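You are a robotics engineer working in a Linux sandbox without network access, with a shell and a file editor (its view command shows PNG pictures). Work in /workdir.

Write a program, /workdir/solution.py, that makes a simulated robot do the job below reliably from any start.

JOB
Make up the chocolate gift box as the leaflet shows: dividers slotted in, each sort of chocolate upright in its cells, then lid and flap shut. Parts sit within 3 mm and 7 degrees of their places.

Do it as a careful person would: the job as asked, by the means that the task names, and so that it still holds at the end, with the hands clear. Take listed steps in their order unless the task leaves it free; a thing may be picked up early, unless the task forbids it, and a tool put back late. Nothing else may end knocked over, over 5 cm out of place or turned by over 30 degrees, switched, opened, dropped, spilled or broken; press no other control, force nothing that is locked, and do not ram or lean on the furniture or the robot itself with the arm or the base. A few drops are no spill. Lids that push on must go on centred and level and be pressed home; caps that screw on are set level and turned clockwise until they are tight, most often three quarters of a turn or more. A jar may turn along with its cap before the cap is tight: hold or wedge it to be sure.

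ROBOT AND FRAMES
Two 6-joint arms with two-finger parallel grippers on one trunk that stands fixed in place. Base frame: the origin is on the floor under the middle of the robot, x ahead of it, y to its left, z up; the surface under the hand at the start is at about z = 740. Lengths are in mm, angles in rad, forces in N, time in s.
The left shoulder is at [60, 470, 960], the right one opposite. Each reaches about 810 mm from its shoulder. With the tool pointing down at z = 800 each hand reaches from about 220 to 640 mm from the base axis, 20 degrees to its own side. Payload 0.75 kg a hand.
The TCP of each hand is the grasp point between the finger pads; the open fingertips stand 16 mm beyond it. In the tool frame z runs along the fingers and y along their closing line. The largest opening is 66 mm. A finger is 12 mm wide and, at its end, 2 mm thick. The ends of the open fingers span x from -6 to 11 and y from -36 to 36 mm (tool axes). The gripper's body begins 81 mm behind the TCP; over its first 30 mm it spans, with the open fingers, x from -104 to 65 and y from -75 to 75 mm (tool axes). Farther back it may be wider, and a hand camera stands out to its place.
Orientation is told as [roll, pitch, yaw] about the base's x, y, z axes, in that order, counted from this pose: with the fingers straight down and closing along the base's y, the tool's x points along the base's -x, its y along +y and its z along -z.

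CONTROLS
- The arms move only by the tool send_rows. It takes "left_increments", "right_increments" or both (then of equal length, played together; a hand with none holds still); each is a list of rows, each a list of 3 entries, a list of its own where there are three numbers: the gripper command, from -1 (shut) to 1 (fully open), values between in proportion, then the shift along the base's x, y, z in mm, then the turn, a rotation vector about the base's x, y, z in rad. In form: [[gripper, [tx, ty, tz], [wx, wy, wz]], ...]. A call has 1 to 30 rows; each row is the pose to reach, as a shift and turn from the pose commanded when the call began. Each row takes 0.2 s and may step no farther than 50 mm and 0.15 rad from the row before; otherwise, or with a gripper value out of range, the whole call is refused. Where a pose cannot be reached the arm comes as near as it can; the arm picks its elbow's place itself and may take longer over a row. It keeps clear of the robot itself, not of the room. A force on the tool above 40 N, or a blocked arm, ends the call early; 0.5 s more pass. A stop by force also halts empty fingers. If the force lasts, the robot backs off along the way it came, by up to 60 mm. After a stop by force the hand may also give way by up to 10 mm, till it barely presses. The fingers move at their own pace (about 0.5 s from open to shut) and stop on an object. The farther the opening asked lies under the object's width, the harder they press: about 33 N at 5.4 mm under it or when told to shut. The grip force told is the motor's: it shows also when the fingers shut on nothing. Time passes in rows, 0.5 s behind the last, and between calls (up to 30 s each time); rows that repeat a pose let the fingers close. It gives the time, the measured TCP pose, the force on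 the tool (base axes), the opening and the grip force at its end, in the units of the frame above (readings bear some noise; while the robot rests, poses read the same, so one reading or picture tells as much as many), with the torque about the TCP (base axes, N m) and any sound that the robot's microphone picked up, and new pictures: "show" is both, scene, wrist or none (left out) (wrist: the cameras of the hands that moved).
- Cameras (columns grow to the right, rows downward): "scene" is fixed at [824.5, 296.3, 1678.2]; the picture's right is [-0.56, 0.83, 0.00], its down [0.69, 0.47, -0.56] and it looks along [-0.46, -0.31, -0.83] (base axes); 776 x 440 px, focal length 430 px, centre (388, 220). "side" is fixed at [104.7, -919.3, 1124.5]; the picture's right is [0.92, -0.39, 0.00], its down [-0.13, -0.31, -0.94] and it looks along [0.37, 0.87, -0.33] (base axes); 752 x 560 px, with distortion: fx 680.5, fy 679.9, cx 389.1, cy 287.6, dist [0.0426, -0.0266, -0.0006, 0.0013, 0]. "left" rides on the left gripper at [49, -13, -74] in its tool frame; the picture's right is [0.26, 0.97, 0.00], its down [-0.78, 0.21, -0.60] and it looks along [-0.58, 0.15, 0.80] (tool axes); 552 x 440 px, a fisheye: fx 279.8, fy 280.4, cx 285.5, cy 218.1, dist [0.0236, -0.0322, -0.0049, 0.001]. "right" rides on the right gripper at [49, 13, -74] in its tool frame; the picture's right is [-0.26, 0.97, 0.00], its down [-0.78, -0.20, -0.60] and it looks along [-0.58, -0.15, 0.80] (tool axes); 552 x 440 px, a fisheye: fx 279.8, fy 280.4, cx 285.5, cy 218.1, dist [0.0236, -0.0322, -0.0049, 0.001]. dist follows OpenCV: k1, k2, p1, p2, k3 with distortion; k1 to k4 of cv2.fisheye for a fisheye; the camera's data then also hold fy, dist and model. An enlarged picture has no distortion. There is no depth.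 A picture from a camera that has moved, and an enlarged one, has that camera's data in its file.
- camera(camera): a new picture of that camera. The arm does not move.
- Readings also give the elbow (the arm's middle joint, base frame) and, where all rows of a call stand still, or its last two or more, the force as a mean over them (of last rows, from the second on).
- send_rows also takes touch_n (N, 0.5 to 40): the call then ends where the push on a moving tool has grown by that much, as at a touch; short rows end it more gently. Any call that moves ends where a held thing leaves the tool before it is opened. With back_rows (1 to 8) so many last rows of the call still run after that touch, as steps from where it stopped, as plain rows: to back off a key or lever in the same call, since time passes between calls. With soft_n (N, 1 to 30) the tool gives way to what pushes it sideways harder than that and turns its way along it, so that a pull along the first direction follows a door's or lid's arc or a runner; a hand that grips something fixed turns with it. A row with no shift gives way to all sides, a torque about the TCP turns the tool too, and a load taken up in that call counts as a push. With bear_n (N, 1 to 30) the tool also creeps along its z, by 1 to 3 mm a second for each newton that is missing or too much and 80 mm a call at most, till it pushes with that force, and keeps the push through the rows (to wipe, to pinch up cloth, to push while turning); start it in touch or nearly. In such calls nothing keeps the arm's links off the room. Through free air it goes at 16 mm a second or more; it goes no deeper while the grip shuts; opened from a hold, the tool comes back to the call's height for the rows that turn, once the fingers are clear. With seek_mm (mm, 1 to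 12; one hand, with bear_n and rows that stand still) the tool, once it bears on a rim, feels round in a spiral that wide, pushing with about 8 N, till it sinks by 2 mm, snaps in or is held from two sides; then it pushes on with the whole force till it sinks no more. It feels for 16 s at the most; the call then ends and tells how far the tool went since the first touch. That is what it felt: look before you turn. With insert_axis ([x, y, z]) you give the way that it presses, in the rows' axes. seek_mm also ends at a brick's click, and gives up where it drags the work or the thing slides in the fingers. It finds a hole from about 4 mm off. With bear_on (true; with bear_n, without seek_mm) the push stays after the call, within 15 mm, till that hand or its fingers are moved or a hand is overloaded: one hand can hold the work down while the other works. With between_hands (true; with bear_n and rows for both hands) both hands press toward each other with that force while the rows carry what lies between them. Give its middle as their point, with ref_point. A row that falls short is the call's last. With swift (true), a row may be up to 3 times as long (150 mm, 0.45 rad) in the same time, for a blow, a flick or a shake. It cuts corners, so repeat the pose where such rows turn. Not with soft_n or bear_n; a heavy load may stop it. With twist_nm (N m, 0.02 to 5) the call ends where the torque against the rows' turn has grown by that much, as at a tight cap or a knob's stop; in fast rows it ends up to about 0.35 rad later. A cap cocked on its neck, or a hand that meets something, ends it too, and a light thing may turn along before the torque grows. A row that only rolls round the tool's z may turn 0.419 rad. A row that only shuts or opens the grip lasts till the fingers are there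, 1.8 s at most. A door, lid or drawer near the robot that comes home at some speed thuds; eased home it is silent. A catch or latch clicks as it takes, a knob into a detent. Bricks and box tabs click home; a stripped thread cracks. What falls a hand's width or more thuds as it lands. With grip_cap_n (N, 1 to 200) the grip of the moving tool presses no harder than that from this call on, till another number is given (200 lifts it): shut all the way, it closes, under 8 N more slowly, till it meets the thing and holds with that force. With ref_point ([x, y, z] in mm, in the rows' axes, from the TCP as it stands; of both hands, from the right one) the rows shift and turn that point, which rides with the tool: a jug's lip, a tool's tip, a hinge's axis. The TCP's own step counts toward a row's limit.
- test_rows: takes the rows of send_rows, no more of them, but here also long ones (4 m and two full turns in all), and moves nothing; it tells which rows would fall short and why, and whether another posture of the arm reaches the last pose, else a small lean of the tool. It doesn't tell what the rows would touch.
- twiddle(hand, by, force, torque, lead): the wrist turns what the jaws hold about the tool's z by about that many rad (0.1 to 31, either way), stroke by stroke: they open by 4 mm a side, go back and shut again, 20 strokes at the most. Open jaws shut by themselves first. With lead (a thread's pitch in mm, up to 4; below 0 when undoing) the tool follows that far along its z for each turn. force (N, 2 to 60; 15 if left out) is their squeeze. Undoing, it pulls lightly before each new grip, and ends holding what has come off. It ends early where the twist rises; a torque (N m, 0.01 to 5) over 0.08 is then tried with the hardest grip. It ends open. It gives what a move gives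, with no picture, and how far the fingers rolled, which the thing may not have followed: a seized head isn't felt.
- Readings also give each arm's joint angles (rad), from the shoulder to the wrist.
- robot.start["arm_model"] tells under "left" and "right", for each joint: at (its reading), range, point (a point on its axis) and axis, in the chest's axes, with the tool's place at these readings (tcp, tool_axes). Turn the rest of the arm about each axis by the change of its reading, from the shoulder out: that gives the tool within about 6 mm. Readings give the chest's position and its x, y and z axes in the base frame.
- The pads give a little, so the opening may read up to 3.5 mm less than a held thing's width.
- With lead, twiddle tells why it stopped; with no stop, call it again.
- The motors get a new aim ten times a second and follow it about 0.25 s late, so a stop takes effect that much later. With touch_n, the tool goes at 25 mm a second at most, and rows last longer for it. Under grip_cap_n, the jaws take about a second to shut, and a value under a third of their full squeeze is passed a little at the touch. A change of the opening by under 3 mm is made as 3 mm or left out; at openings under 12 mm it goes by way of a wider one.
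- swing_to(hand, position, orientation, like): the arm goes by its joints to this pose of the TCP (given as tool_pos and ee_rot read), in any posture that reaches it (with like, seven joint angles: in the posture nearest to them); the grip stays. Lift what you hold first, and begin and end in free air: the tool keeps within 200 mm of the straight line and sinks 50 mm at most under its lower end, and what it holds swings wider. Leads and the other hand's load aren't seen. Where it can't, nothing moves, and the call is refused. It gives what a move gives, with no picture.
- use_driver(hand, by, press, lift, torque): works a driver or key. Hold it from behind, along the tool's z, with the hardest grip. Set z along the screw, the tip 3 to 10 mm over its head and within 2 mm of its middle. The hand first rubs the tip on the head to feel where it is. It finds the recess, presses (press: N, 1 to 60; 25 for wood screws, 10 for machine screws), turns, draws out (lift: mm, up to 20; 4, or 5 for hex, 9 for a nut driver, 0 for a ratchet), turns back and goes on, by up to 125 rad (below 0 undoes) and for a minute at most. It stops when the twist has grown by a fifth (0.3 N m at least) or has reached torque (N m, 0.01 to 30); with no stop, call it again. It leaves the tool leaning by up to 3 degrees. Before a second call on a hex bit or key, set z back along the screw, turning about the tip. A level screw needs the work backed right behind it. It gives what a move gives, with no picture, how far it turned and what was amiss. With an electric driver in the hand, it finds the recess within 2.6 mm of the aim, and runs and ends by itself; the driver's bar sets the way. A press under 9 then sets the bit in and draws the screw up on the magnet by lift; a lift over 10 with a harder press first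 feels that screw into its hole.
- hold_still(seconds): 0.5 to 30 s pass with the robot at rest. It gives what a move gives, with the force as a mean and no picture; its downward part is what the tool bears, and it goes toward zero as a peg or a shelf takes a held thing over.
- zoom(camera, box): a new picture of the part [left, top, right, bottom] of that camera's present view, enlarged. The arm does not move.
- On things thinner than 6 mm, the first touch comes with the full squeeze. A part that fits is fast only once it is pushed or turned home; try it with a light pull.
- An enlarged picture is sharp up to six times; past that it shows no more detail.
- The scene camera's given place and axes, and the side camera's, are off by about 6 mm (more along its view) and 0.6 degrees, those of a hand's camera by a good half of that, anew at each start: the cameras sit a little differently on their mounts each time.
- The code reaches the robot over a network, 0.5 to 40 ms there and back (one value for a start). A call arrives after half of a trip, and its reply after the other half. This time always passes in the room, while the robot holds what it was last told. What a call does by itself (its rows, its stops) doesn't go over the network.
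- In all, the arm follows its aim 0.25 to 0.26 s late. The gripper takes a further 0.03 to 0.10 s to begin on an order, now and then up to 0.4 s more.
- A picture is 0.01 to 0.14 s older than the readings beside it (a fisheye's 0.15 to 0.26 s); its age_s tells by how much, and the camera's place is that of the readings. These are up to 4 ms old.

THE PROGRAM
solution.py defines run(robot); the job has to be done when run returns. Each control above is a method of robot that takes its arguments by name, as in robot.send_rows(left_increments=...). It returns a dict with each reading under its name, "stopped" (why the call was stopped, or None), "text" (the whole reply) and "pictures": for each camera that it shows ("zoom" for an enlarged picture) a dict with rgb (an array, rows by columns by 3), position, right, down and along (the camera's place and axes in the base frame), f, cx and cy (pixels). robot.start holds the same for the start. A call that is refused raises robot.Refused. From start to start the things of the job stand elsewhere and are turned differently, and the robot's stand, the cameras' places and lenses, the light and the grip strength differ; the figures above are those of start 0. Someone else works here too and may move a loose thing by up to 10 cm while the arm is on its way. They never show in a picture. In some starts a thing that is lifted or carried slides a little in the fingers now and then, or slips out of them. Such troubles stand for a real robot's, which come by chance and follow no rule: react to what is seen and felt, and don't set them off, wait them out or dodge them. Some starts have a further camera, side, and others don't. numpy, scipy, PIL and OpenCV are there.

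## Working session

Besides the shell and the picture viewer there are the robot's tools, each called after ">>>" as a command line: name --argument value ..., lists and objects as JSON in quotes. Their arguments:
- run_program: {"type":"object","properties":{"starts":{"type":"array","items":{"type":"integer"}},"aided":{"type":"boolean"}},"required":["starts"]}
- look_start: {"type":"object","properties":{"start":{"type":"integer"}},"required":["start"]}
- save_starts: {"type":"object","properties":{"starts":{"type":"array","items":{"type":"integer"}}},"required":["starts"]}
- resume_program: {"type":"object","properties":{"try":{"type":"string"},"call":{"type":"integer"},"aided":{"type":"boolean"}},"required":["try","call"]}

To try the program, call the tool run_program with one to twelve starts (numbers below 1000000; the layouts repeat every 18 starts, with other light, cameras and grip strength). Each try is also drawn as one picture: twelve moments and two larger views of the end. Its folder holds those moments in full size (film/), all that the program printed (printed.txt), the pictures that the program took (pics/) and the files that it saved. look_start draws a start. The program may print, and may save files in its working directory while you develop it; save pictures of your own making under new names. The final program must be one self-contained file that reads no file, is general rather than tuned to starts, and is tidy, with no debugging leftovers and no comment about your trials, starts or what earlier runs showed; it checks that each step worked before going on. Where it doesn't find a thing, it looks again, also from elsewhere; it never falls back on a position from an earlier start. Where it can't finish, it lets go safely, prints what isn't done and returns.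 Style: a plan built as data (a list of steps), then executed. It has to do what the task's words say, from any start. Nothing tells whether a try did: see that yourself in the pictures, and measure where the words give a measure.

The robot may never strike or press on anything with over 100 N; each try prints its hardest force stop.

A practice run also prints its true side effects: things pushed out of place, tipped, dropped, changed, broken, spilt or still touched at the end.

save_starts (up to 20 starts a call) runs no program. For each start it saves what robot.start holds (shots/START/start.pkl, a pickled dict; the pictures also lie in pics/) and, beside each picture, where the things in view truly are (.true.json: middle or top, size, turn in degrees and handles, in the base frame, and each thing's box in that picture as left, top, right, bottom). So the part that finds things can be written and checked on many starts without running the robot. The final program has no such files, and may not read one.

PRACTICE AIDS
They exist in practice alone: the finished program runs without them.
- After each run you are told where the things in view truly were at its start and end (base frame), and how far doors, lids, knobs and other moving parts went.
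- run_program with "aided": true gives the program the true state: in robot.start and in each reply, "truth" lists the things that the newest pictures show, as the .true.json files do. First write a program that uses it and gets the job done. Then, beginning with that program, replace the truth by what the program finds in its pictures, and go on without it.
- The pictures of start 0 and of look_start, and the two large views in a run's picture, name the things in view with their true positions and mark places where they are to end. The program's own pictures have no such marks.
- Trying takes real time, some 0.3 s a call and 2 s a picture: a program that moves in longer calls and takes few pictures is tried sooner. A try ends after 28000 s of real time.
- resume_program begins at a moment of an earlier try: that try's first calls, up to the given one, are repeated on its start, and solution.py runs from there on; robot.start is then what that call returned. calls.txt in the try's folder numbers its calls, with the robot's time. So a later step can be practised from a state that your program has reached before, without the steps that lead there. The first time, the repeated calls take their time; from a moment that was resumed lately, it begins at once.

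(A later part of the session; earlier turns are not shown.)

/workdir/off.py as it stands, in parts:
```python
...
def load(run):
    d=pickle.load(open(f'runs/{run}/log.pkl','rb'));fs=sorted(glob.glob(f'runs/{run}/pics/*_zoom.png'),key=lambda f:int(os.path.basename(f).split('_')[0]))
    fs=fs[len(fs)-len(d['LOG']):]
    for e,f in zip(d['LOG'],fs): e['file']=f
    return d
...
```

```bash
cd /workdir && sed -n 1850,2330p solution.py
```

```text
        tools = frame(turns, chocolate.middle) @ flat(0, 0, -BEARING - short)
        cost = (work.rate_grips(hand, tools, opening, chocolate, least=0, ample=6)
                + turning_cost(hand, tools, loyalty) + 4 * STEP_COST + 0.4 * widths + 0.1 * short ** 2
                + np.where(opening > widths + 3, 30 / np.maximum(opening - widths, 3), np.inf))
        if cost.min() < best[0]:
            best = cost.min(), hand, tools[cost.argmin()], inv(tools[cost.argmin()]) @ chocolate.pose, opening
    return best


def see_chocolate(work, hand, chocolate):
    """Looks at a loose chocolate and corrects what is known of it; returns how much higher this arm sees it."""
    view = work.look(hand, chocolate.middle + block_corners(np.outer([-1, 1], [38, 38, 12])))
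    view = view.without(work.bench.covers(work.bench.box, view.pose[:3, 3], chocolate.middle))
    in_box = work.bench.in_box(chocolate.middle)
    tops = work.bench.supports(chocolate.middle, 0 if in_box else 30)
    found = identify(view, [np.r_[chocolate.middle[:2], top] for top in tops], 8 if in_box else 20, in_box)
    wanted = [sort for cell, (sort, _) in enumerate(CELLS) if cell not in work.bench.packed]
    if found is None or found.axis[2] > 0.7 and found.sort not in wanted:
        work.bench.phantoms.append(chocolate.middle)
        raise Trouble(f"the {chocolate.sort} chocolate isn't where it was")
    lowest = carry(found.pose, found.hull(0))[:, 2].min()
    rise = min((lowest - top for top in tops), key=abs) * UP
    chocolate.sort, chocolate.pose = found.sort, shifted(found.pose, -rise)
    return rise


def see_held_chocolate(hand, view):
    """Corrects the chocolate's pose in the hand."""
    if hand.width < 18:
        raise Trouble("the chocolate is not in the hand")
    if askew(hand.hold):
        return
    fits = []
    for swing in (0, 0.35, -0.35, 0.8, -0.8):
        hold = nudge([0, 0, BEARING, 0, swing, 0]) @ shifted(hand.hold, -BEARING * UP)
        fits.append(fit_chocolate(view, Chocolate(hand.held.sort, hand.pose @ hold), [3, 0.7, 2.5, 0.01, 0.07, 0.01],
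                                  hand.pose[:3, :3]))
        if fits[-1][1] > 0.8:
            break
    found, share = max(fits, key=lambda each: each[1])
    if share < 0.45:
        raise Trouble("the chocolate isn't in the hand as it should be")
    hand.hold = inv(hand.pose) @ found.pose


def pick_chocolate(work, chocolate):
    """Picks a chocolate up; returns the hand and how much higher it sees things there."""
    hands = work.hands if chocolate.middle[1] > -150 else [work.right]
    tool = None
    for loyalty in (2, 12, 50, 50, 50):
        if tool is None:
            cost, hand, tool, hold, opening = plan_grip(work, chocolate, hands)
        hand = hand or work.right
        work.park(work.other(hand))
        hand.opening = 52
        work.travel(hand, work.viewpoint(hand, chocolate.middle, 170) if tool is None else work.backed_off(hand, tool, 42))
        rise, hover, planned = see_chocolate(work, hand, chocolate), hand.pose, tool
        cost, _, tool, hold, opening = plan_grip(work, chocolate, [hand], loyalty * (planned is not None))
        if planned is not None and tool is not None and norm(turn_of(tool[:3, :3] @ hover[:3, :3].T)) < 0.3:
            break
    else:
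        raise Trouble(f"no grip on the {chocolate.sort} chocolate can be found")
    tool = shifted(tool, rise)
    hand.opening = opening
    hand.settle(work.backed_off(hand, tool, 20), across=2.5, along=4, tries=2)
    hand.settle(tool, along=1)
    hand.grip(0, cap=5, rows=9)
    work.bench.chocolates.remove(chocolate)
    hand.take(chocolate, hold, np.array([[0, 0, 12.5, 16.0]]))
    hand.move(shifted(hand.pose, 28 * UP), step=8)
    see_held_chocolate(hand, work.look(hand, carry(hand.pose @ hold, chocolate.hull(10))))
    return hand, rise


def set_on_spot(work, hand, pose, rise):
    chocolate, tool = hand.held, shifted(pose @ inv(hand.hold), rise)
    work.travel(hand, shifted(tool, 22 * UP))
    hand.settle(shifted(tool, 0.5 * UP), across=3, along=1.2, angle=0.05, tries=3)
    hand.grip(hand.width + 14, rows=5)
    hand.take(None)
    posture = np.eye(3) if pose[2, 2] > 0.7 else lying_turn(pose[:3, 2])
    place = carry(pose, 10 * UP)
    chocolate.pose = resting(chocolate.sort, posture, np.r_[place[:2], work.bench.supports(place)[0]])
    work.bench.chocolates.insert(0, chocolate)
    hand.move(work.backed_off(hand, hand.pose, 30))


def release_in_cell(work, hand):
    """Opens the fingers a little and lifts them. If they wedge between the dividers, they try higher up."""
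    for _ in range(3):
        width = hand.width
        hand.grip(width + 3.6, rows=6)
        if hand.width > width + 2.6:
            break
        hand.grip(width - 2, rows=6)
        hand.settle(shifted(hand.pose, 3 * UP), along=1)
    hand.take(None)
    hand.move(shifted(hand.pose, 17 * UP), step=6)
    hand.opening = 50
    hand.move(shifted(hand.pose, 29 * UP))


def set_in_cell(work, hand, pose):
    """Sets the held chocolate into a cell, unless it turns out to have moved in the fingers."""
    place, box, planned = inv(work.bench.box) @ pose, work.bench.box, hand.hold

    def goal(lift):
        return box @ shifted(place, lift * UP) @ inv(hand.hold)

    work.travel(hand, goal(38))
    for _ in range(3):
        view = work.look_at_box(hand)
        box = work.see_box(view)
        see_held_chocolate(hand, view)
        if norm(six_of(inv(planned) @ hand.hold) * [1, 1, 1, 10, 10, 0]) > 2.5:
            return
        far = hand.error(goal(38))[0]
        hand.settle(goal(30), across=2, along=3, tries=6)
        if far < 14:
            break
    hand.move(goal(3), step=8)
    hand.settle(goal(0), across=0.7, along=1, tries=10)
    release_in_cell(work, hand)


def see_in_cell(work, view, box, cell):
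    """How far from a cell's middle its chocolate stands; None if none of the right sort is seen upright there."""
    sort, place = CELLS[cell]
    wanted = Chocolate(sort, box @ flat(*place))
    view = view.without(work.bench.covers(box, view.pose[:3, 3], wanted.middle))
    evidence = colour_evidence(view)
    guess = match_chocolate(view, evidence, [wanted], 6)[0][1]
    found, share = max((fit_chocolate(view, start, [3, 3, 0.1, 0.002, 0.002, 0.001], box[:3, :3], CUP_TOP + 1, reach)
                        for start, reach in ((guess, 2.5), (guess, 1.0), (wanted, 1.0))), key=lambda each: each[1])
    offset = carry(inv(box), found.pose[:3, 3])[:2] - place[:2]
    if share < 0.55 or face_score(view, evidence, found) < 0.1 or wrong_end(view, found) or abs(offset).max() > 7:
        return None
    score = max(match_chocolate(view, evidence, [found], 1)[0][0], 0.5)
    rivals = [(score + 2.5 * share, found)] + rank_chocolates(view, [wanted.pose[:3, 3]], 8, in_box=True)
    likeliest = max(rivals, key=lambda rival: rival[0] + 0.35 * min(rival[1].axis[2], 0))[1]
    return offset if likeliest.axis[2] > 0.7 else None


def note_cell(bench, cell, offset):
    bench.packed.pop(cell, None)
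    if offset is not None:
        bench.packed[cell] = Chocolate(CELLS[cell][0], flat(*CELLS[cell][1] + np.r_[offset, 0]))


def check_cell(work, hand, cell):
    """Looks at a cell and notes it as packed; returns the box's pose in that view and the chocolate's offset."""
    view = work.look_at_box(hand)
    sort, place = CELLS[cell]
    wanted = Chocolate(sort, work.bench.box @ flat(*place))
    box = work.see_box(view.without([carry(wanted.pose, wanted.hull(4))]))
    offset = see_in_cell(work, view, box, cell)
    note_cell(work.bench, cell, offset)
    if offset is None:
        raise Trouble(f"the {sort} chocolate doesn't stand in its cell")
    return box, np.r_[offset, 0]


def draw_to_middle(work, cell, offset, hands):
    """Grips a chocolate by its shoulders and draws it to the middle of its cell; returns the hand."""
    bench, options = work.bench, []
    grips = np.array([grip_pose(CELLS[cell][1] + 20 * UP, spin, lean) for spin in SPINS for lean in (0, -0.15, 0.15, -0.3, 0.3)])
    for hand in hands:
        cost = sum(work.rate(hand, bench.box @ poses, gripper_balls(31), [bench.packed[cell], "hand"], least=-1.5, ample=2)
                   for poses in (shifted(grips, offset), grips))
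        options.append((cost.min() + 0.6 * hands.index(hand), hand, grips[cost.argmin()]))
    cost, hand, grip = min(options, key=lambda option: option[0])
    if not np.isfinite(cost):
        raise Trouble("the fingers have no room to centre a chocolate")
    work.park(work.other(hand))
    hand.opening = 31
    work.travel(hand, bench.box @ shifted(grip, offset + 34 * UP))
    box, offset = check_cell(work, hand, cell)
    if norm(offset) > OFF_CENTRE - 0.2:
        hand.settle(box @ shifted(grip, offset + 9 * UP), across=0.8, along=2, tries=6)
        hand.settle(box @ shifted(grip, offset), across=1, along=0.8, tries=5)
        hand.grip(0, cap=5, rows=9)
        if hand.width > 18:
            hand.settle(box @ shifted(grip, 1.5 * UP), across=0.6, along=1.2, tries=8)
        release_in_cell(work, hand)
    return hand


def settle_cell(work, hand, cell):
    """Checks a chocolate in its cell, and centres it where it stands too far out."""
    for attempt in range(5):
        offset = check_cell(work, hand, cell)[1]
        if norm(offset) < OFF_CENTRE + 0.1 * attempt:
            return
        hand = draw_to_middle(work, cell, offset, [hand, work.other(hand)])
    raise Trouble(f"the {CELLS[cell][0]} chocolate can't be centred")


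def pack_chocolate(work, count):
    """Handles chocolates, strays in the box and then the easiest first, until so many are packed."""
    bench = work.bench
    for _ in range(7):
        if len(bench.packed) >= count:
            return
        if not bench.chocolates:
            raise Trouble("no loose chocolate is in sight")
        chocolate = min(bench.chocolates, key=lambda each: 3 * count_near(bench.misses, each.middle) - round(each.axis[2])
                        + norm(each.middle - bench.box[:3, 3]) / 1000 - 4 * bench.in_box(each.middle))
        bench.misses.append(chocolate.middle)
        hand, rise = pick_chocolate(work, chocolate)
        bench.misses.pop()
        for _ in range(4):
            cost, pose, cell = ways_down(work, hand, chocolate, hand.hold, free_spots(work, hand, chocolate))
            if pose is None:
                raise Trouble("there is no place to set the chocolate down")
            if cell is None:
                set_on_spot(work, hand, pose, rise)
            else:
                set_in_cell(work, hand, pose)
            if hand.held is None:
                break
        else:
            raise Trouble("the chocolate keeps sliding in the fingers")
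        if cell is not None:
            bench.filled.append(cell)
            settle_cell(work, hand, cell)
    raise Trouble("a chocolate doesn't come to stand in its cell")


# ------------------------------------------------------------------ lid and flap

STROKE_TURNS = np.array([tool_turn(yaw, lean) for yaw in np.radians(np.arange(0, 360, 15))
                         for lean in (-1.05, -0.9, -0.7, -0.5, -0.25, 0, 0.25, 0.5, 0.7, 0.9, 1.05)])
LID_BAND = solid([], [], [loop(HALF_X - 6.5, HALF_Y - 6.5, 2)[:4]], 12).points
FLAP_BAND = np.array([[x, -25, 1] for x in range(-70, 71, 10)])


def blue_share(view, pose, points):
    pixels = view.spot(carry(pose, points))
    return np.mean(np.where(view.clear(pixels), sample(view.tone, pixels) > 0.2, 0.5))


def see_lid(work, hand):
    """Looks down on the box, and notes how far lid and flap stand open."""
    bench = work.bench
    work.park(work.other(hand))
    hand.opening = OPEN
    view = work.look_down(hand, bench.box[:3, 3] + 30 * UP, 150, 290, slant=0.15)
    fits = []
    for bench.lid, bench.flap in ((0, 0), (0, FLAP_SHUT), (LID_OPEN, 0)):
        fits.append(work.fit_box(view, bench.box, 20))
    box, share = max(fits, key=lambda each: each[1])
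    if share < 0.5:
        raise Trouble("the box isn't where it was")
    angles = np.r_[0, np.linspace(0.2, LID_OPEN, 25)]
    shares = [blue_share(view, box @ lid_pose(angle), LID_BAND) for angle in angles]
    bench.box, bench.lid = levelled(box), angles[np.argmax(shares) * (shares[0] < 0.9)]
    sticks_out = max(blue_share(view, box @ flap_pose(0, angle), FLAP_BAND) for angle in (0, 0.4, 0.8))
    bench.flap = FLAP_SHUT if bench.lid == 0 and sticks_out < 0.4 else 0.0


def stroke_poses(turns, tips):
    """Tool poses for each of the turns (first axis) with the fingertips at each of the points."""
    return frame(np.repeat(turns[:, None], len(tips), 1), tips - TIP * turns[:, None, :, 2])


def best_stroke(work, strokes, costs, lid_angles):
    """Of strokes in the box's frame, the one where only the fingertips come near: (hand, stroke)."""
    bench, options = work.bench, []
    balls = gripper_balls(0)
    behind_tips = balls[balls[:, 2] < -10]
    for hand in work.hands:
        cost = costs + work.rate(hand, bench.box @ strokes[:, 0], balls, ["hand"], least=4, ample=10)
        for k in np.linspace(1, strokes.shape[1] - 1, 5).astype(int):
            able = np.isfinite(cost)
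            if able.any():
                poses = bench.box @ strokes[able, k]
                gap = clearance(bench.lid_blocks(lid_angles[k]), poses, behind_tips)
                cost[able] += (work.rate(hand, poses, behind_tips, ["lid", "hand"], least=3) / 2
                               + np.where(gap > 0, np.maximum(8 - gap, 0) / 4, np.inf))
        options.append((cost.min(), hand, strokes[cost.argmin()]))
    cost, hand, stroke = min(options, key=lambda option: option[0])
    if not np.isfinite(cost):
        raise Trouble("no hand can get at the lid")
    return hand, stroke


def begin_stroke(work, hand, stroke):
    """Brings the shut fingertips to the stroke's start; returns the stroke as this arm has to aim for it."""
    work.park(work.other(hand))
    hand.opening = OPEN
    box = work.see_box(work.look_down(hand, work.bench.box[:3, 3] + 30 * UP, 120, 230, slant=0.3))
    hand.grip(0, cap=14)
    work.travel(hand, box @ stroke[0])
    hand.settle(box @ stroke[0], across=2, along=2)
    return box @ stroke


def shut_lid(work):
    """Pushes the lid over from behind; past the upright it sinks by its own weight."""
    bench = work.bench
    if len(bench.packed) < len(CELLS):
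        inspect_box(work)
    for _ in range(3):
        if bench.lid == 0:
            return
        angles = np.linspace(bench.lid + 0.22, max(bench.lid - 1.4, 0.03), 16)
        strokes = np.vstack([stroke_poses(STROKE_TURNS, np.array([carry(lid_pose(angle), [x, -45, 5]) for angle in angles]))
                             for x in (-68, -35, 0, 35, 68)])
        hand, stroke = best_stroke(work, strokes, 2 * (1 + strokes[:, 0, 2, 2]), np.minimum(angles - 0.04, bench.lid))
        stroke = begin_stroke(work, hand, stroke)
        hand.move(*stroke, step=7, learn=False)
        bench.lid = angles[-1]
        hand.move(work.backed_off(hand, shifted(hand.pose, 30 * UP), 20))
        see_lid(work, hand)
    if bench.lid > 0:
        raise Trouble("the lid doesn't stay down")


def shut_flap(work):
    """Folds the flap down the front wall and presses it until its catch takes."""
    bench = work.bench
    for press in (2, 5, 9):
        if bench.flap > 0:
            return
        tips = [carry(flap_pose(0, angle), [0, -23, 2.5 + 4.5 * max(np.sin(angle), 0)])
                for angle in np.linspace(-0.7, FLAP_SHUT, 12)]
        turns = np.array([about(2, aside) @ about(0, lean) @ about(1, cant) @ tool_turn(yaw) for aside, lean, cant, yaw in product(
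            (0, -0.3, 0.3, -0.6, 0.6), (0.3, 0.45, 0.6, 0.75), (0, -0.3, 0.3, -0.6, 0.6), (-np.pi / 2, np.pi / 2))])
        strokes = np.vstack([stroke_poses(turns, np.add(tips, [x, 0, 0])) for x in (0, -25, 25, -45, 45)])
        costs = abs(strokes[:, 0, 0, 3]) / 12 + 3 * abs(strokes[:, 0, 1, 1]) + 2 * abs(strokes[:, 0, 2, 1])
        hand, stroke = best_stroke(work, strokes, costs, np.full(len(tips), np.pi / 2))
        stroke = begin_stroke(work, hand, stroke)
        inward, hand.clicked = bench.box[:3, 1], False
        hand.move(*stroke, step=6, learn=False)
        if not hand.clicked:
            hand.move(shifted(stroke[-1], press * inward), step=2, learn=False)
        hand.move(shifted(stroke[-1], -14 * inward + 5 * UP), shifted(stroke[-1], -30 * inward + 55 * UP))
        see_lid(work, hand)
        if bench.lid > 0:
            raise Trouble("the lid has come open")
    if bench.flap == 0:
        raise Trouble("the flap doesn't stay shut")


# ------------------------------------------------------------------ taking stock

def look_into_box(work, hand, attempt=0):
    """A view from straight above the open box, and the box's pose in it."""
    box, (dx, dy) = work.bench.box, sidestep(attempt) / 2
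    work.park(work.other(hand))
    hand.opening = OPEN
    work.travel(hand, work.viewpoint(hand, carry(box, [dx, dy + 10, 20]), 215, 0.12, yaw_of(box) + np.pi / 2 + dy / 50))
    view = work.look_at_box(hand)
    return view, work.see_box(view, 10)


def review_cells(work, view, box):
    """Notes anew which cells are filled as they should be; returns the chocolates that have strayed into others."""
    bench, strays = work.bench, []
    for cell, (_, place) in enumerate(CELLS):
        note_cell(bench, cell, see_in_cell(work, view, box, cell))
        if cell not in bench.packed:
            floor = carry(box, place)
            found = identify(view.without(bench.covers(box, view.pose[:3, 3], floor + 12 * UP)), [floor], 8, in_box=True)
            if found is not None:
                strays.append(Chocolate(found.sort, bench.box @ inv(box) @ found.pose))
    return strays


def inspect_box(work):
    """Checks every chocolate once more, and sets right what is amiss."""
    bench, hand = work.bench, work.right
    pack_chocolate(work, len(CELLS))
    view, box = look_into_box(work, hand)
    for cell, offset in enumerate([see_in_cell(work, view, box, cell) for cell in range(len(CELLS))]):
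        if offset is None or norm(offset) > OFF_CENTRE + 0.2:
            work.park(work.other(hand))
            work.travel(hand, work.viewpoint(hand, carry(bench.box, CELLS[cell][1]), 150, azimuth=yaw_of(bench.box) + np.pi / 2))
            settle_cell(work, hand, cell)


def put_down(work, hand):
    """Lowers what the hand holds on to the table, as it hangs, and lets go."""
    if hand.held != "box":
        lowest = (carry(hand.pose, hand.balls()[:, :3])[:, 2] - hand.balls()[:, 3]).min()
        load = carry(hand.pose @ hand.hold, hand.held_balls[:, :3].mean(0))
        goal = shifted(hand.pose, free_spots(work, hand)[0] - [*load[:2], lowest])
        work.travel(hand, shifted(goal, 25 * UP))
    else:
        work.bench.box = levelled(hand.pose @ hand.hold)
        goal = work.bench.box @ inv(hand.hold)
    hand.settle(goal, across=4, along=2, angle=0.06, tries=2)
    work.let_go(hand, hand.width + 14, 42)


def free_hands(work, keep_divider):
    """Gets both hands clear of the things; a divider may stay in the hand, as it can't stand on its own."""
    for hand in work.hands:
        if hand.held is not None and hand.width < (18 if isinstance(hand.held, Chocolate) else 0.6):
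            hand.take(None)
        if hand.held == "box":
            put_down(work, hand)
        if hand.held is None and hand.stalled:
            release_in_cell(work, hand)
        if clearance(work.bench.obstacles(), hand.pose[None], hand.balls())[0] < 10:
            hand.move(hand.pose_at(work.raised(hand, hand.pose, hand.pose[2, 3] + 36)), step=8, learn=False)
    for hand in sorted(work.hands, key=lambda hand: -hand.pose[2, 3]):
        if hand.held is not None and not (keep_divider and isinstance(hand.held, Divider)):
            put_down(work, hand)
        work.park(hand)


def take_stock(work, attempt):
    """After trouble, finds out anew where everything is."""
    bench = work.bench
    free_hands(work, keep_divider=True)
    if not bench.boards:
        return
    if len(bench.packed) == len(CELLS) and bench.lid < LID_OPEN:
        return see_lid(work, work.right)
    stood = bench.box
    try:
        view, box = look_into_box(work, work.right, attempt - 1)
    except Trouble:
        work.find_box()
        view, box = look_into_box(work, work.right)
    if work.left.held is None:
        strays = review_cells(work, view, box) if len(bench.seated) == len(SLOTS) else []
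        survey(work, attempt)
        bench.chocolates = (strays + bench.chocolates)[:len(CELLS) - len(bench.packed)]
    if norm((bench.box - stood)[:2, 3]) > 30 and not bench.filled:
        draw_box_near(work)


# ------------------------------------------------------------------ the plan

@dataclass
class Step:
    """An action checks its own result, and raises Trouble where it is amiss."""
    name: str
    action: object
    arguments: tuple = ()
    attempts: int = 6


PLAN = [Step("measure the fingers", Worker.measure_fingers, attempts=2),
        Step("find the box", Worker.find_box, attempts=2),
        Step("calibrate the arms", Worker.calibrate, attempts=3),
        Step("survey the table", survey),
        Step("draw the box near", draw_box_near),
        *[Step(f"slot in divider {slot + 1} ({kind})", seat_divider, (slot,)) for slot, (kind, _) in enumerate(SLOTS)],
        *[Step(f"pack chocolate {count}", pack_chocolate, (count,)) for count in range(1, len(CELLS) + 1)],
        Step("inspect the box", inspect_box),
        Step("shut the lid", shut_lid, attempts=4),
        Step("shut the flap", shut_flap, attempts=3)]


def perform(work, step):
    """Tries a step, taking stock after each failure; tells whether it was done."""
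    for attempt in range(step.attempts):
        try:
            if attempt:
                take_stock(work, attempt)
            step.action(work, *step.arguments)
            return True
        except Exception as trouble:
            print(f"{step.name}: {trouble}")
    return False


def run(robot):
    work, undone = Worker(robot), list(PLAN)
    while undone and perform(work, undone[0]):
        undone.pop(0)
    try:
        free_hands(work, keep_divider=False)
    except Exception as trouble:
        print(f"the hands could not be cleared: {trouble}")
    print("Not done: " + ", ".join(step.name for step in undone) if undone else "The box is made up and shut.")
```

```bash
cd /workdir && ls shots | head -50; ls shots/0 shots/0/pics; cat t36.py; python3 - <<'E'
import json
d=json.load(open('shots/0/pics/000_scene.true.json'))
print(json.dumps(d)[:2500])
E
```

```text
0
1
10
1009
101
11
12
123457
13
14
15
16
17
19
2
20
22
28
29
3
37
4
46
47
5
500001
5003
6
7
77777
8
9
999983
shots/0:
pics
start.pkl

shots/0/pics:
000_left.json
000_left.png
000_left.true.json
000_right.json
000_right.png
000_right.true.json
000_scene.json
000_scene.png
000_scene.true.json
000_side.json
000_side.png
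000_side.true.json
# python3 t36.py RUN.. : true offsets (mean, worst) from inspection to the end
import sys,pickle,numpy as np
for run in sys.argv[1:]:
    d=pickle.load(open(f'runs/{run}/log.pkl','rb'));k=([e['n'] for e in d['LOG'] if 'inspect_box' in e['stack']] or [9999])[-1]
    for e in d['LOG'][k:]:
        T=e['truth'];b=[t for t in T if 'box' in t['name']][0];D=[t['centre'][:2] for t in T if 'divider' in t['name']];C=np.array([t['centre'][:2] for t in T if t['name'].endswith('chocolate')])
        if len(C)<3: continue
        mid=np.mean(D+[b['centre'][:2]],0) if len(D)==5 else np.array(b['centre'][:2])
        a=np.radians(b.get('yaw',b.get('turn')));R=np.array([[np.cos(a),-np.sin(a)],[np.sin(a),np.cos(a)]]);p=(C-mid)@R;o=p-(np.round(p/41-[.5,0])+[.5,0])*41
        print(run,e['n'],e['stack'][2:4],len(D),len(C),mid.round(1),b.get('yaw',b.get('turn')),'mean',o.mean(0).round(1),'worst',np.hypot(*o.T).max().round(1))
{"time_s": 0.0, "things": [{"name": "chocolate gift box", "centre": [475.0, 34.0, 757.0], "size": [174.0, 133.0, 35.0], "yaw": -80.0, "tilt": 0, "foot_top_z": [740.0, 775.0], "box": [336, 248, 428, 329]}, {"name": "long divider", "centre": [532.0, 323.0, 766.0], "size": [167.0, 3.0, 22.0], "yaw": -93.0, "tilt": 0, "foot_top_z": [755.0, 777.0], "box": [446, 353, 519, 407]}, {"name": "long divider", "centre": [491.0, 326.0, 766.0], "size": [167.0, 3.0, 22.0], "yaw": -93.0, "tilt": 0, "foot_top_z": [755.0, 777.0], "box": [457, 337, 528, 390]}, {"name": "short divider", "centre": [449.0, 328.0, 766.0], "size": [126.0, 3.0, 22.0], "yaw": -93.0, "tilt": 0, "foot_top_z": [755.0, 777.0], "box": [475, 328, 529, 367]}, {"name": "short divider", "centre": [407.0, 330.0, 766.0], "size": [126.0, 3.0, 22.0], "yaw": -93.0, "tilt": 0, "foot_top_z": [755.0, 777.0], "box":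 [485, 313, 538, 352]}, {"name": "short divider", "centre": [365.0, 332.0, 766.0], "size": [126.0, 3.0, 22.0], "yaw": -93.0, "tilt": 0, "foot_top_z": [755.0, 777.0], "box": [494, 299, 547, 337]}, {"name": "foiled chocolate", "centre": [636.0, -387.0, 753.0], "size": [27.0, 27.0, 27.0], "yaw": -88.0, "tilt": 90, "foot_top_z": [738.0, 769.0], "box": [199, 241, 214, 255]}, {"name": "star chocolate", "centre": [476.0, -288.0, 767.0], "size": [27.0, 27.0, 25.0], "yaw": 47.0, "tilt": 0, "foot_top_z": [755.0, 780.0], "box": [273, 213, 286, 226]}, {"name": "nut chocolate", "centre": [491.0, -343.0, 767.0], "size": [27.0, 27.0, 24.0], "yaw": 0.0, "tilt": 0, "foot_top_z": [755.0, 779.0], "box": [254, 207, 266, 220]}, {"name": "star chocolate", "centre": [287.0, -111.0, 752.0], "size": [27.0, 27.0, 25.0], "yaw": 23.0, "tilt": 180, "foot_top_z": [740.0, 765.0], "box": [373, 199, 384, 213]}, {"name": "nut chocolate", "centre": [426.0, -252.0, 767.0], "size": [27.0, 27.0, 24.0], "yaw": -105.0, "tilt": 0, "foot_top_z": [755.0, 779.0], "box": [297, 207, 309, 220]}, {"name": "foiled chocolate", "centre": [310.0, -347.0, 753.0], "size": [27.0, 27.0, 27.0], "yaw": 58.0, "tilt": 0, "foot_top_z": [740.0, 767.0], "box": [300, 167, 311, 179]}, {"name": "foiled chocolate", "centre": [296.0, -467.0, 753.0], "size": [27.0, 27.0, 27.0], "yaw": 146.0, "tilt": 90, "foot_top_z": [738.0, 769.0], "box": [272, 145, 283, 157]}, {"name": "nut chocolate", "centre": [575.0, -321.0, 752.0], "size": [27.0, 27.0, 24.0], "yaw": 78.0, "tilt": 0, "foot_top_z": [740.0, 764.0], "box": [238, 237, 251, 251]}, {"name": "star chocolate", "centre": [382.0
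```

```bash
cd /workdir && python3 - <<'E'
import json,glob,cv2,numpy as np
tiles=[]
for s in [0,1,2,3,4,5,6,7,8,9,10,11,12,13,14,15,16,17,101,1009,5003,77777,123457,999983]:
    best=None
    for cam in ['side','scene','left','right']:
        try: d=json.load(open(f'shots/{s}/pics/000_{cam}.true.json'))
        except Exception: continue
        for t in d['things']:
            if 'leaflet' in t['name']:
                b=t['box'];a=(b[2]-b[0])*(b[3]-b[1])
                if cam in('left','right') and (best is None or a>best[0]): best=(a,cam,b)
    if best is None:
        print(s,'none',[t['name'] for t in d['things']][:3]);continue
    im=cv2.imread(f'shots/{s}/pics/000_{best[1]}.png');b=best[2]
    c=im[max(b[1]-5,0):b[3]+5,max(b[0]-5,0):b[2]+5];c=cv2.resize(c,(240,180),interpolation=cv2.INTER_CUBIC);cv2.putText(c,str(s),(2,14),0,.5,(0,0,255),1);tiles.append(c)
print(len(tiles))
if tiles:
    while len(tiles)%6: tiles.append(np.zeros_like(tiles[0]))
    cv2.imwrite('v/a.png',np.vstack([np.hstack(tiles[i:i+6]) for i in range(0,len(tiles),6)]))
E
```

```text
0 none ['chocolate gift box', 'long divider', 'long divider']
1 none ['chocolate gift box', 'long divider', 'long divider']
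2 none ['chocolate gift box', 'long divider', 'long divider']
3 none ['chocolate gift box', 'long divider', 'long divider']
4 none ['chocolate gift box', 'long divider', 'long divider']
5 none ['chocolate gift box', 'long divider', 'long divider']
6 none ['chocolate gift box', 'long divider', 'long divider']
7 none ['chocolate gift box', 'long divider', 'long divider']
8 none ['chocolate gift box', 'long divider', 'long divider']
9 none ['chocolate gift box', 'long divider', 'long divider']
10 none ['chocolate gift box', 'long divider', 'long divider']
11 none ['chocolate gift box', 'long divider', 'long divider']
12 none ['chocolate gift box', 'long divider', 'long divider']
13 none ['chocolate gift box', 'long divider', 'long divider']
14 none ['chocolate gift box', 'long divider', 'long divider']
15 none ['chocolate gift box', 'long divider', 'long divider']
16 none ['chocolate gift box', 'long divider', 'long divider']
17 none ['chocolate gift box', 'long divider', 'long divider']
101 none ['chocolate gift box', 'long divider', 'long divider']
1009 none ['chocolate gift box', 'long divider', 'long divider']
5003 none ['chocolate gift box', 'long divider', 'long divider']
77777 none ['chocolate gift box', 'long divider', 'long divider']
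123457 none ['chocolate gift box', 'long divider', 'long divider']
999983 none ['chocolate gift box', 'long divider', 'long divider']
0
```

```bash
cd /workdir && python3 - <<'E'
import json,glob,cv2,numpy as np
tiles=[]
for s in [0,1,2,3,4,5,6,7,8,9,101,1009]:
    im=cv2.imread(f'shots/{s}/pics/000_left.png');c=cv2.resize(im,(414,330));cv2.putText(c,str(s),(2,14),0,.5,(0,0,255),1);tiles.append(c)
cv2.imwrite('v/a.png',np.vstack([np.hstack(tiles[i:i+4]) for i in range(0,len(tiles),4)]))
E
ls v runs | head -80
```

```text
runs:
002_start0
003_start21
003_start3
003_start9
004_start3
004_start9
006_start0
007_start0
008_start0
009_start0
010_start0
010_start6
011_start6
012_start0
013_start0
014_start0
015_start0
016_start0
017_start0
017_start12
017_start16
017_start17
017_start2
017_start5
018_start12
018_start3
019_start12
019_start3
020_start12
021_start3
022_start3
023_start3
024_start3
025_start3
026_start3
027_start3
028_start3
029_start3
030_start3
031_start3
032_start0
032_start12
032_start17
032_start5
033_start37
033_start40
033_start43
033_start44
033_start46
033_start47
034_start43
035_start44
036_start44
037_start38
037_start39
037_start42
037_start45
037_start51
037_start52
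038_start49
038_start50
038_start58
038_start62
038_start63
038_start70
039_start54
039_start55
039_start61
039_start64
039_start65
039_start88

v:
a.png
all.png
b.png
c.png
sc0.png
sc1.png
```

View /workdir/v/a.png

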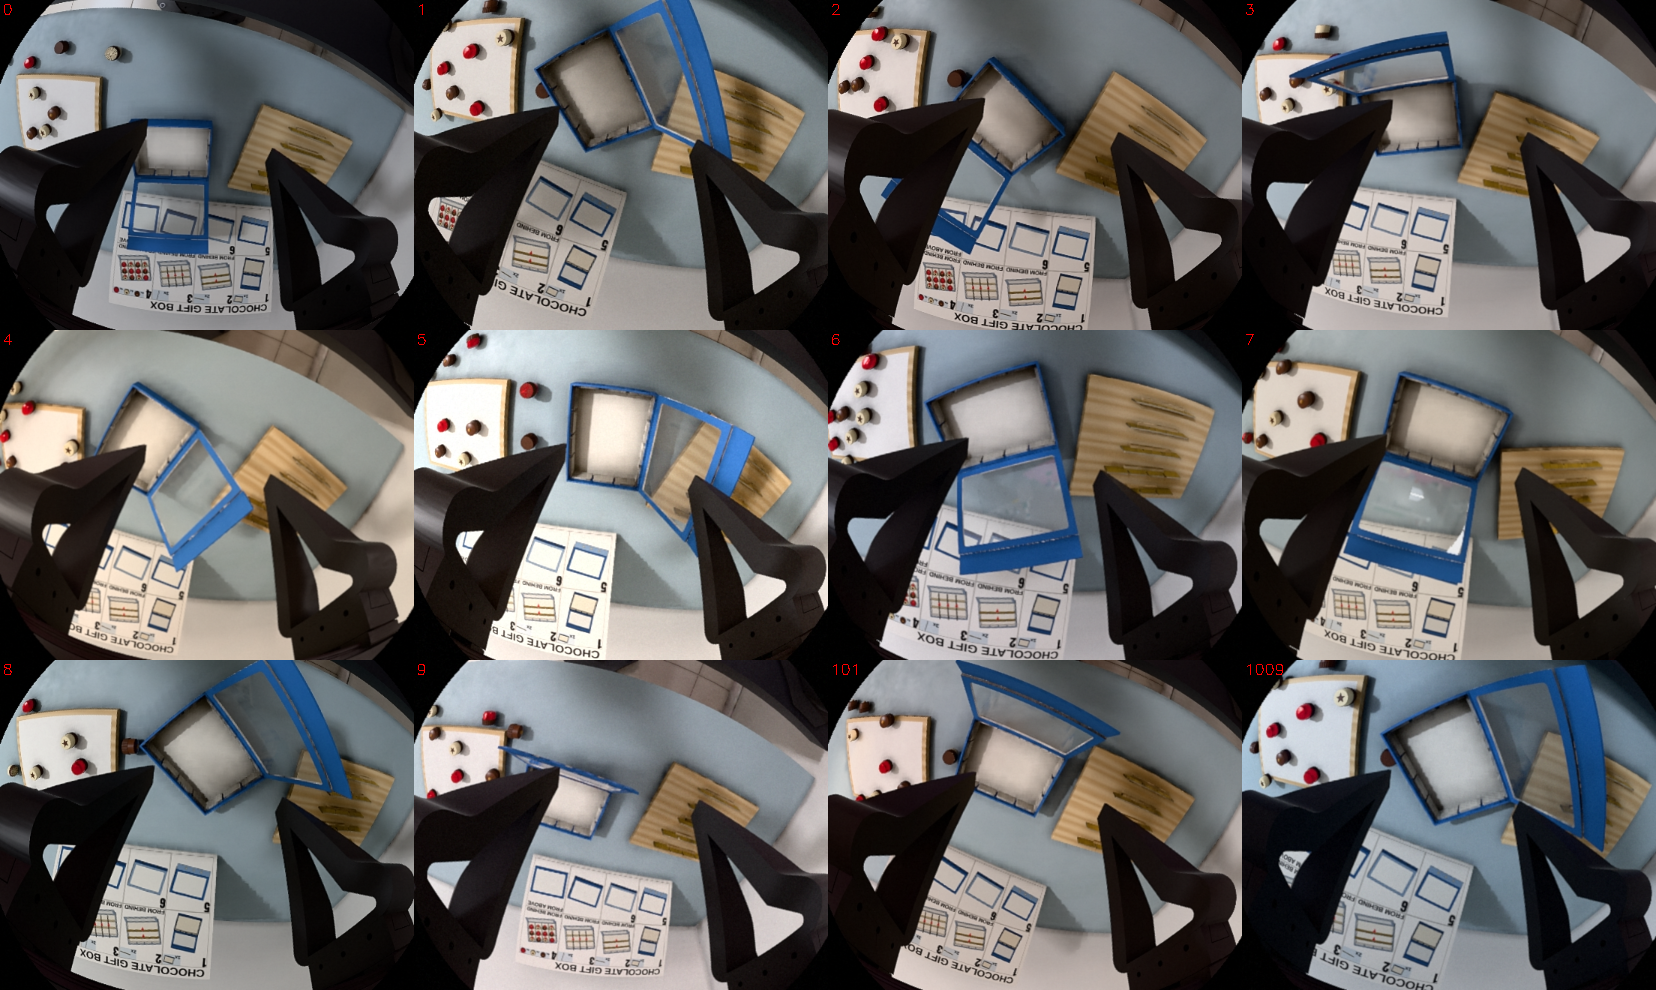

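```bash
cd /workdir && ls runs/002_start0/pics runs/003_start21/pics runs/003_start9/pics runs/004_start3/pics| grep png | tr '\n' ' '; python3 - <<'E'
import cv2,numpy as np,glob
tiles=[]
for s in [0,1,2,9,10,11,12,13,14,15,16,17,19,20,22,28,29,37,46,47,5003,77777,123457,500001,999983]:
    for cam in ['left','right']:
        im=cv2.imread(f'shots/{s}/pics/000_{cam}.png').astype(np.float32)
        b,g,r=np.moveaxis(im,-1,0);red=((r>1.6*g+15)&(r>50)).astype(np.float32);red[:250]=0
        lab=cv2.connectedComponentsWithStats(red.astype(np.uint8))
        pts=[c for c,st in zip(lab[3][1:],lab[2][1:]) if 3<st[4]<60]
        if len(pts)>=4:
            c=np.median(pts,0).astype(int);p=cv2.copyMakeBorder(im,60,60,60,60,0)[c[1]+25:c[1]+95,c[0]+20:c[0]+100]
            p=cv2.resize(cv2.rotate(p,cv2.ROTATE_180),(320,280),interpolation=cv2.INTER_CUBIC);p=np.clip(p*235/np.percentile(p,95),0,255).astype(np.uint8);cv2.putText(p,f'{s}{cam[0]}',(2,14),0,.5,(0,0,255),1);tiles.append(p);break
print(len(tiles))
while len(tiles)%5: tiles.append(np.zeros_like(tiles[0]))
cv2.imwrite('v/a.png',np.vstack([np.hstack(tiles[i:i+5]) for i in range(0,len(tiles),5)]))
E
```

```text
000_left.png 000_right.png 000_scene.png 000_side.png 001_zoom.png 002_zoom.png 003_zoom.png 004_zoom.png 005_zoom.png 006_zoom.png 007_zoom.png 009_left.png 010_zoom.png 000_left.png 000_right.png 000_scene.png 000_side.png 000_left.png 000_right.png 000_scene.png 000_side.png 000_left.png 000_right.png 000_scene.png 000_side.png 003_left.png 004_zoom.png 005_zoom.png 24
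```

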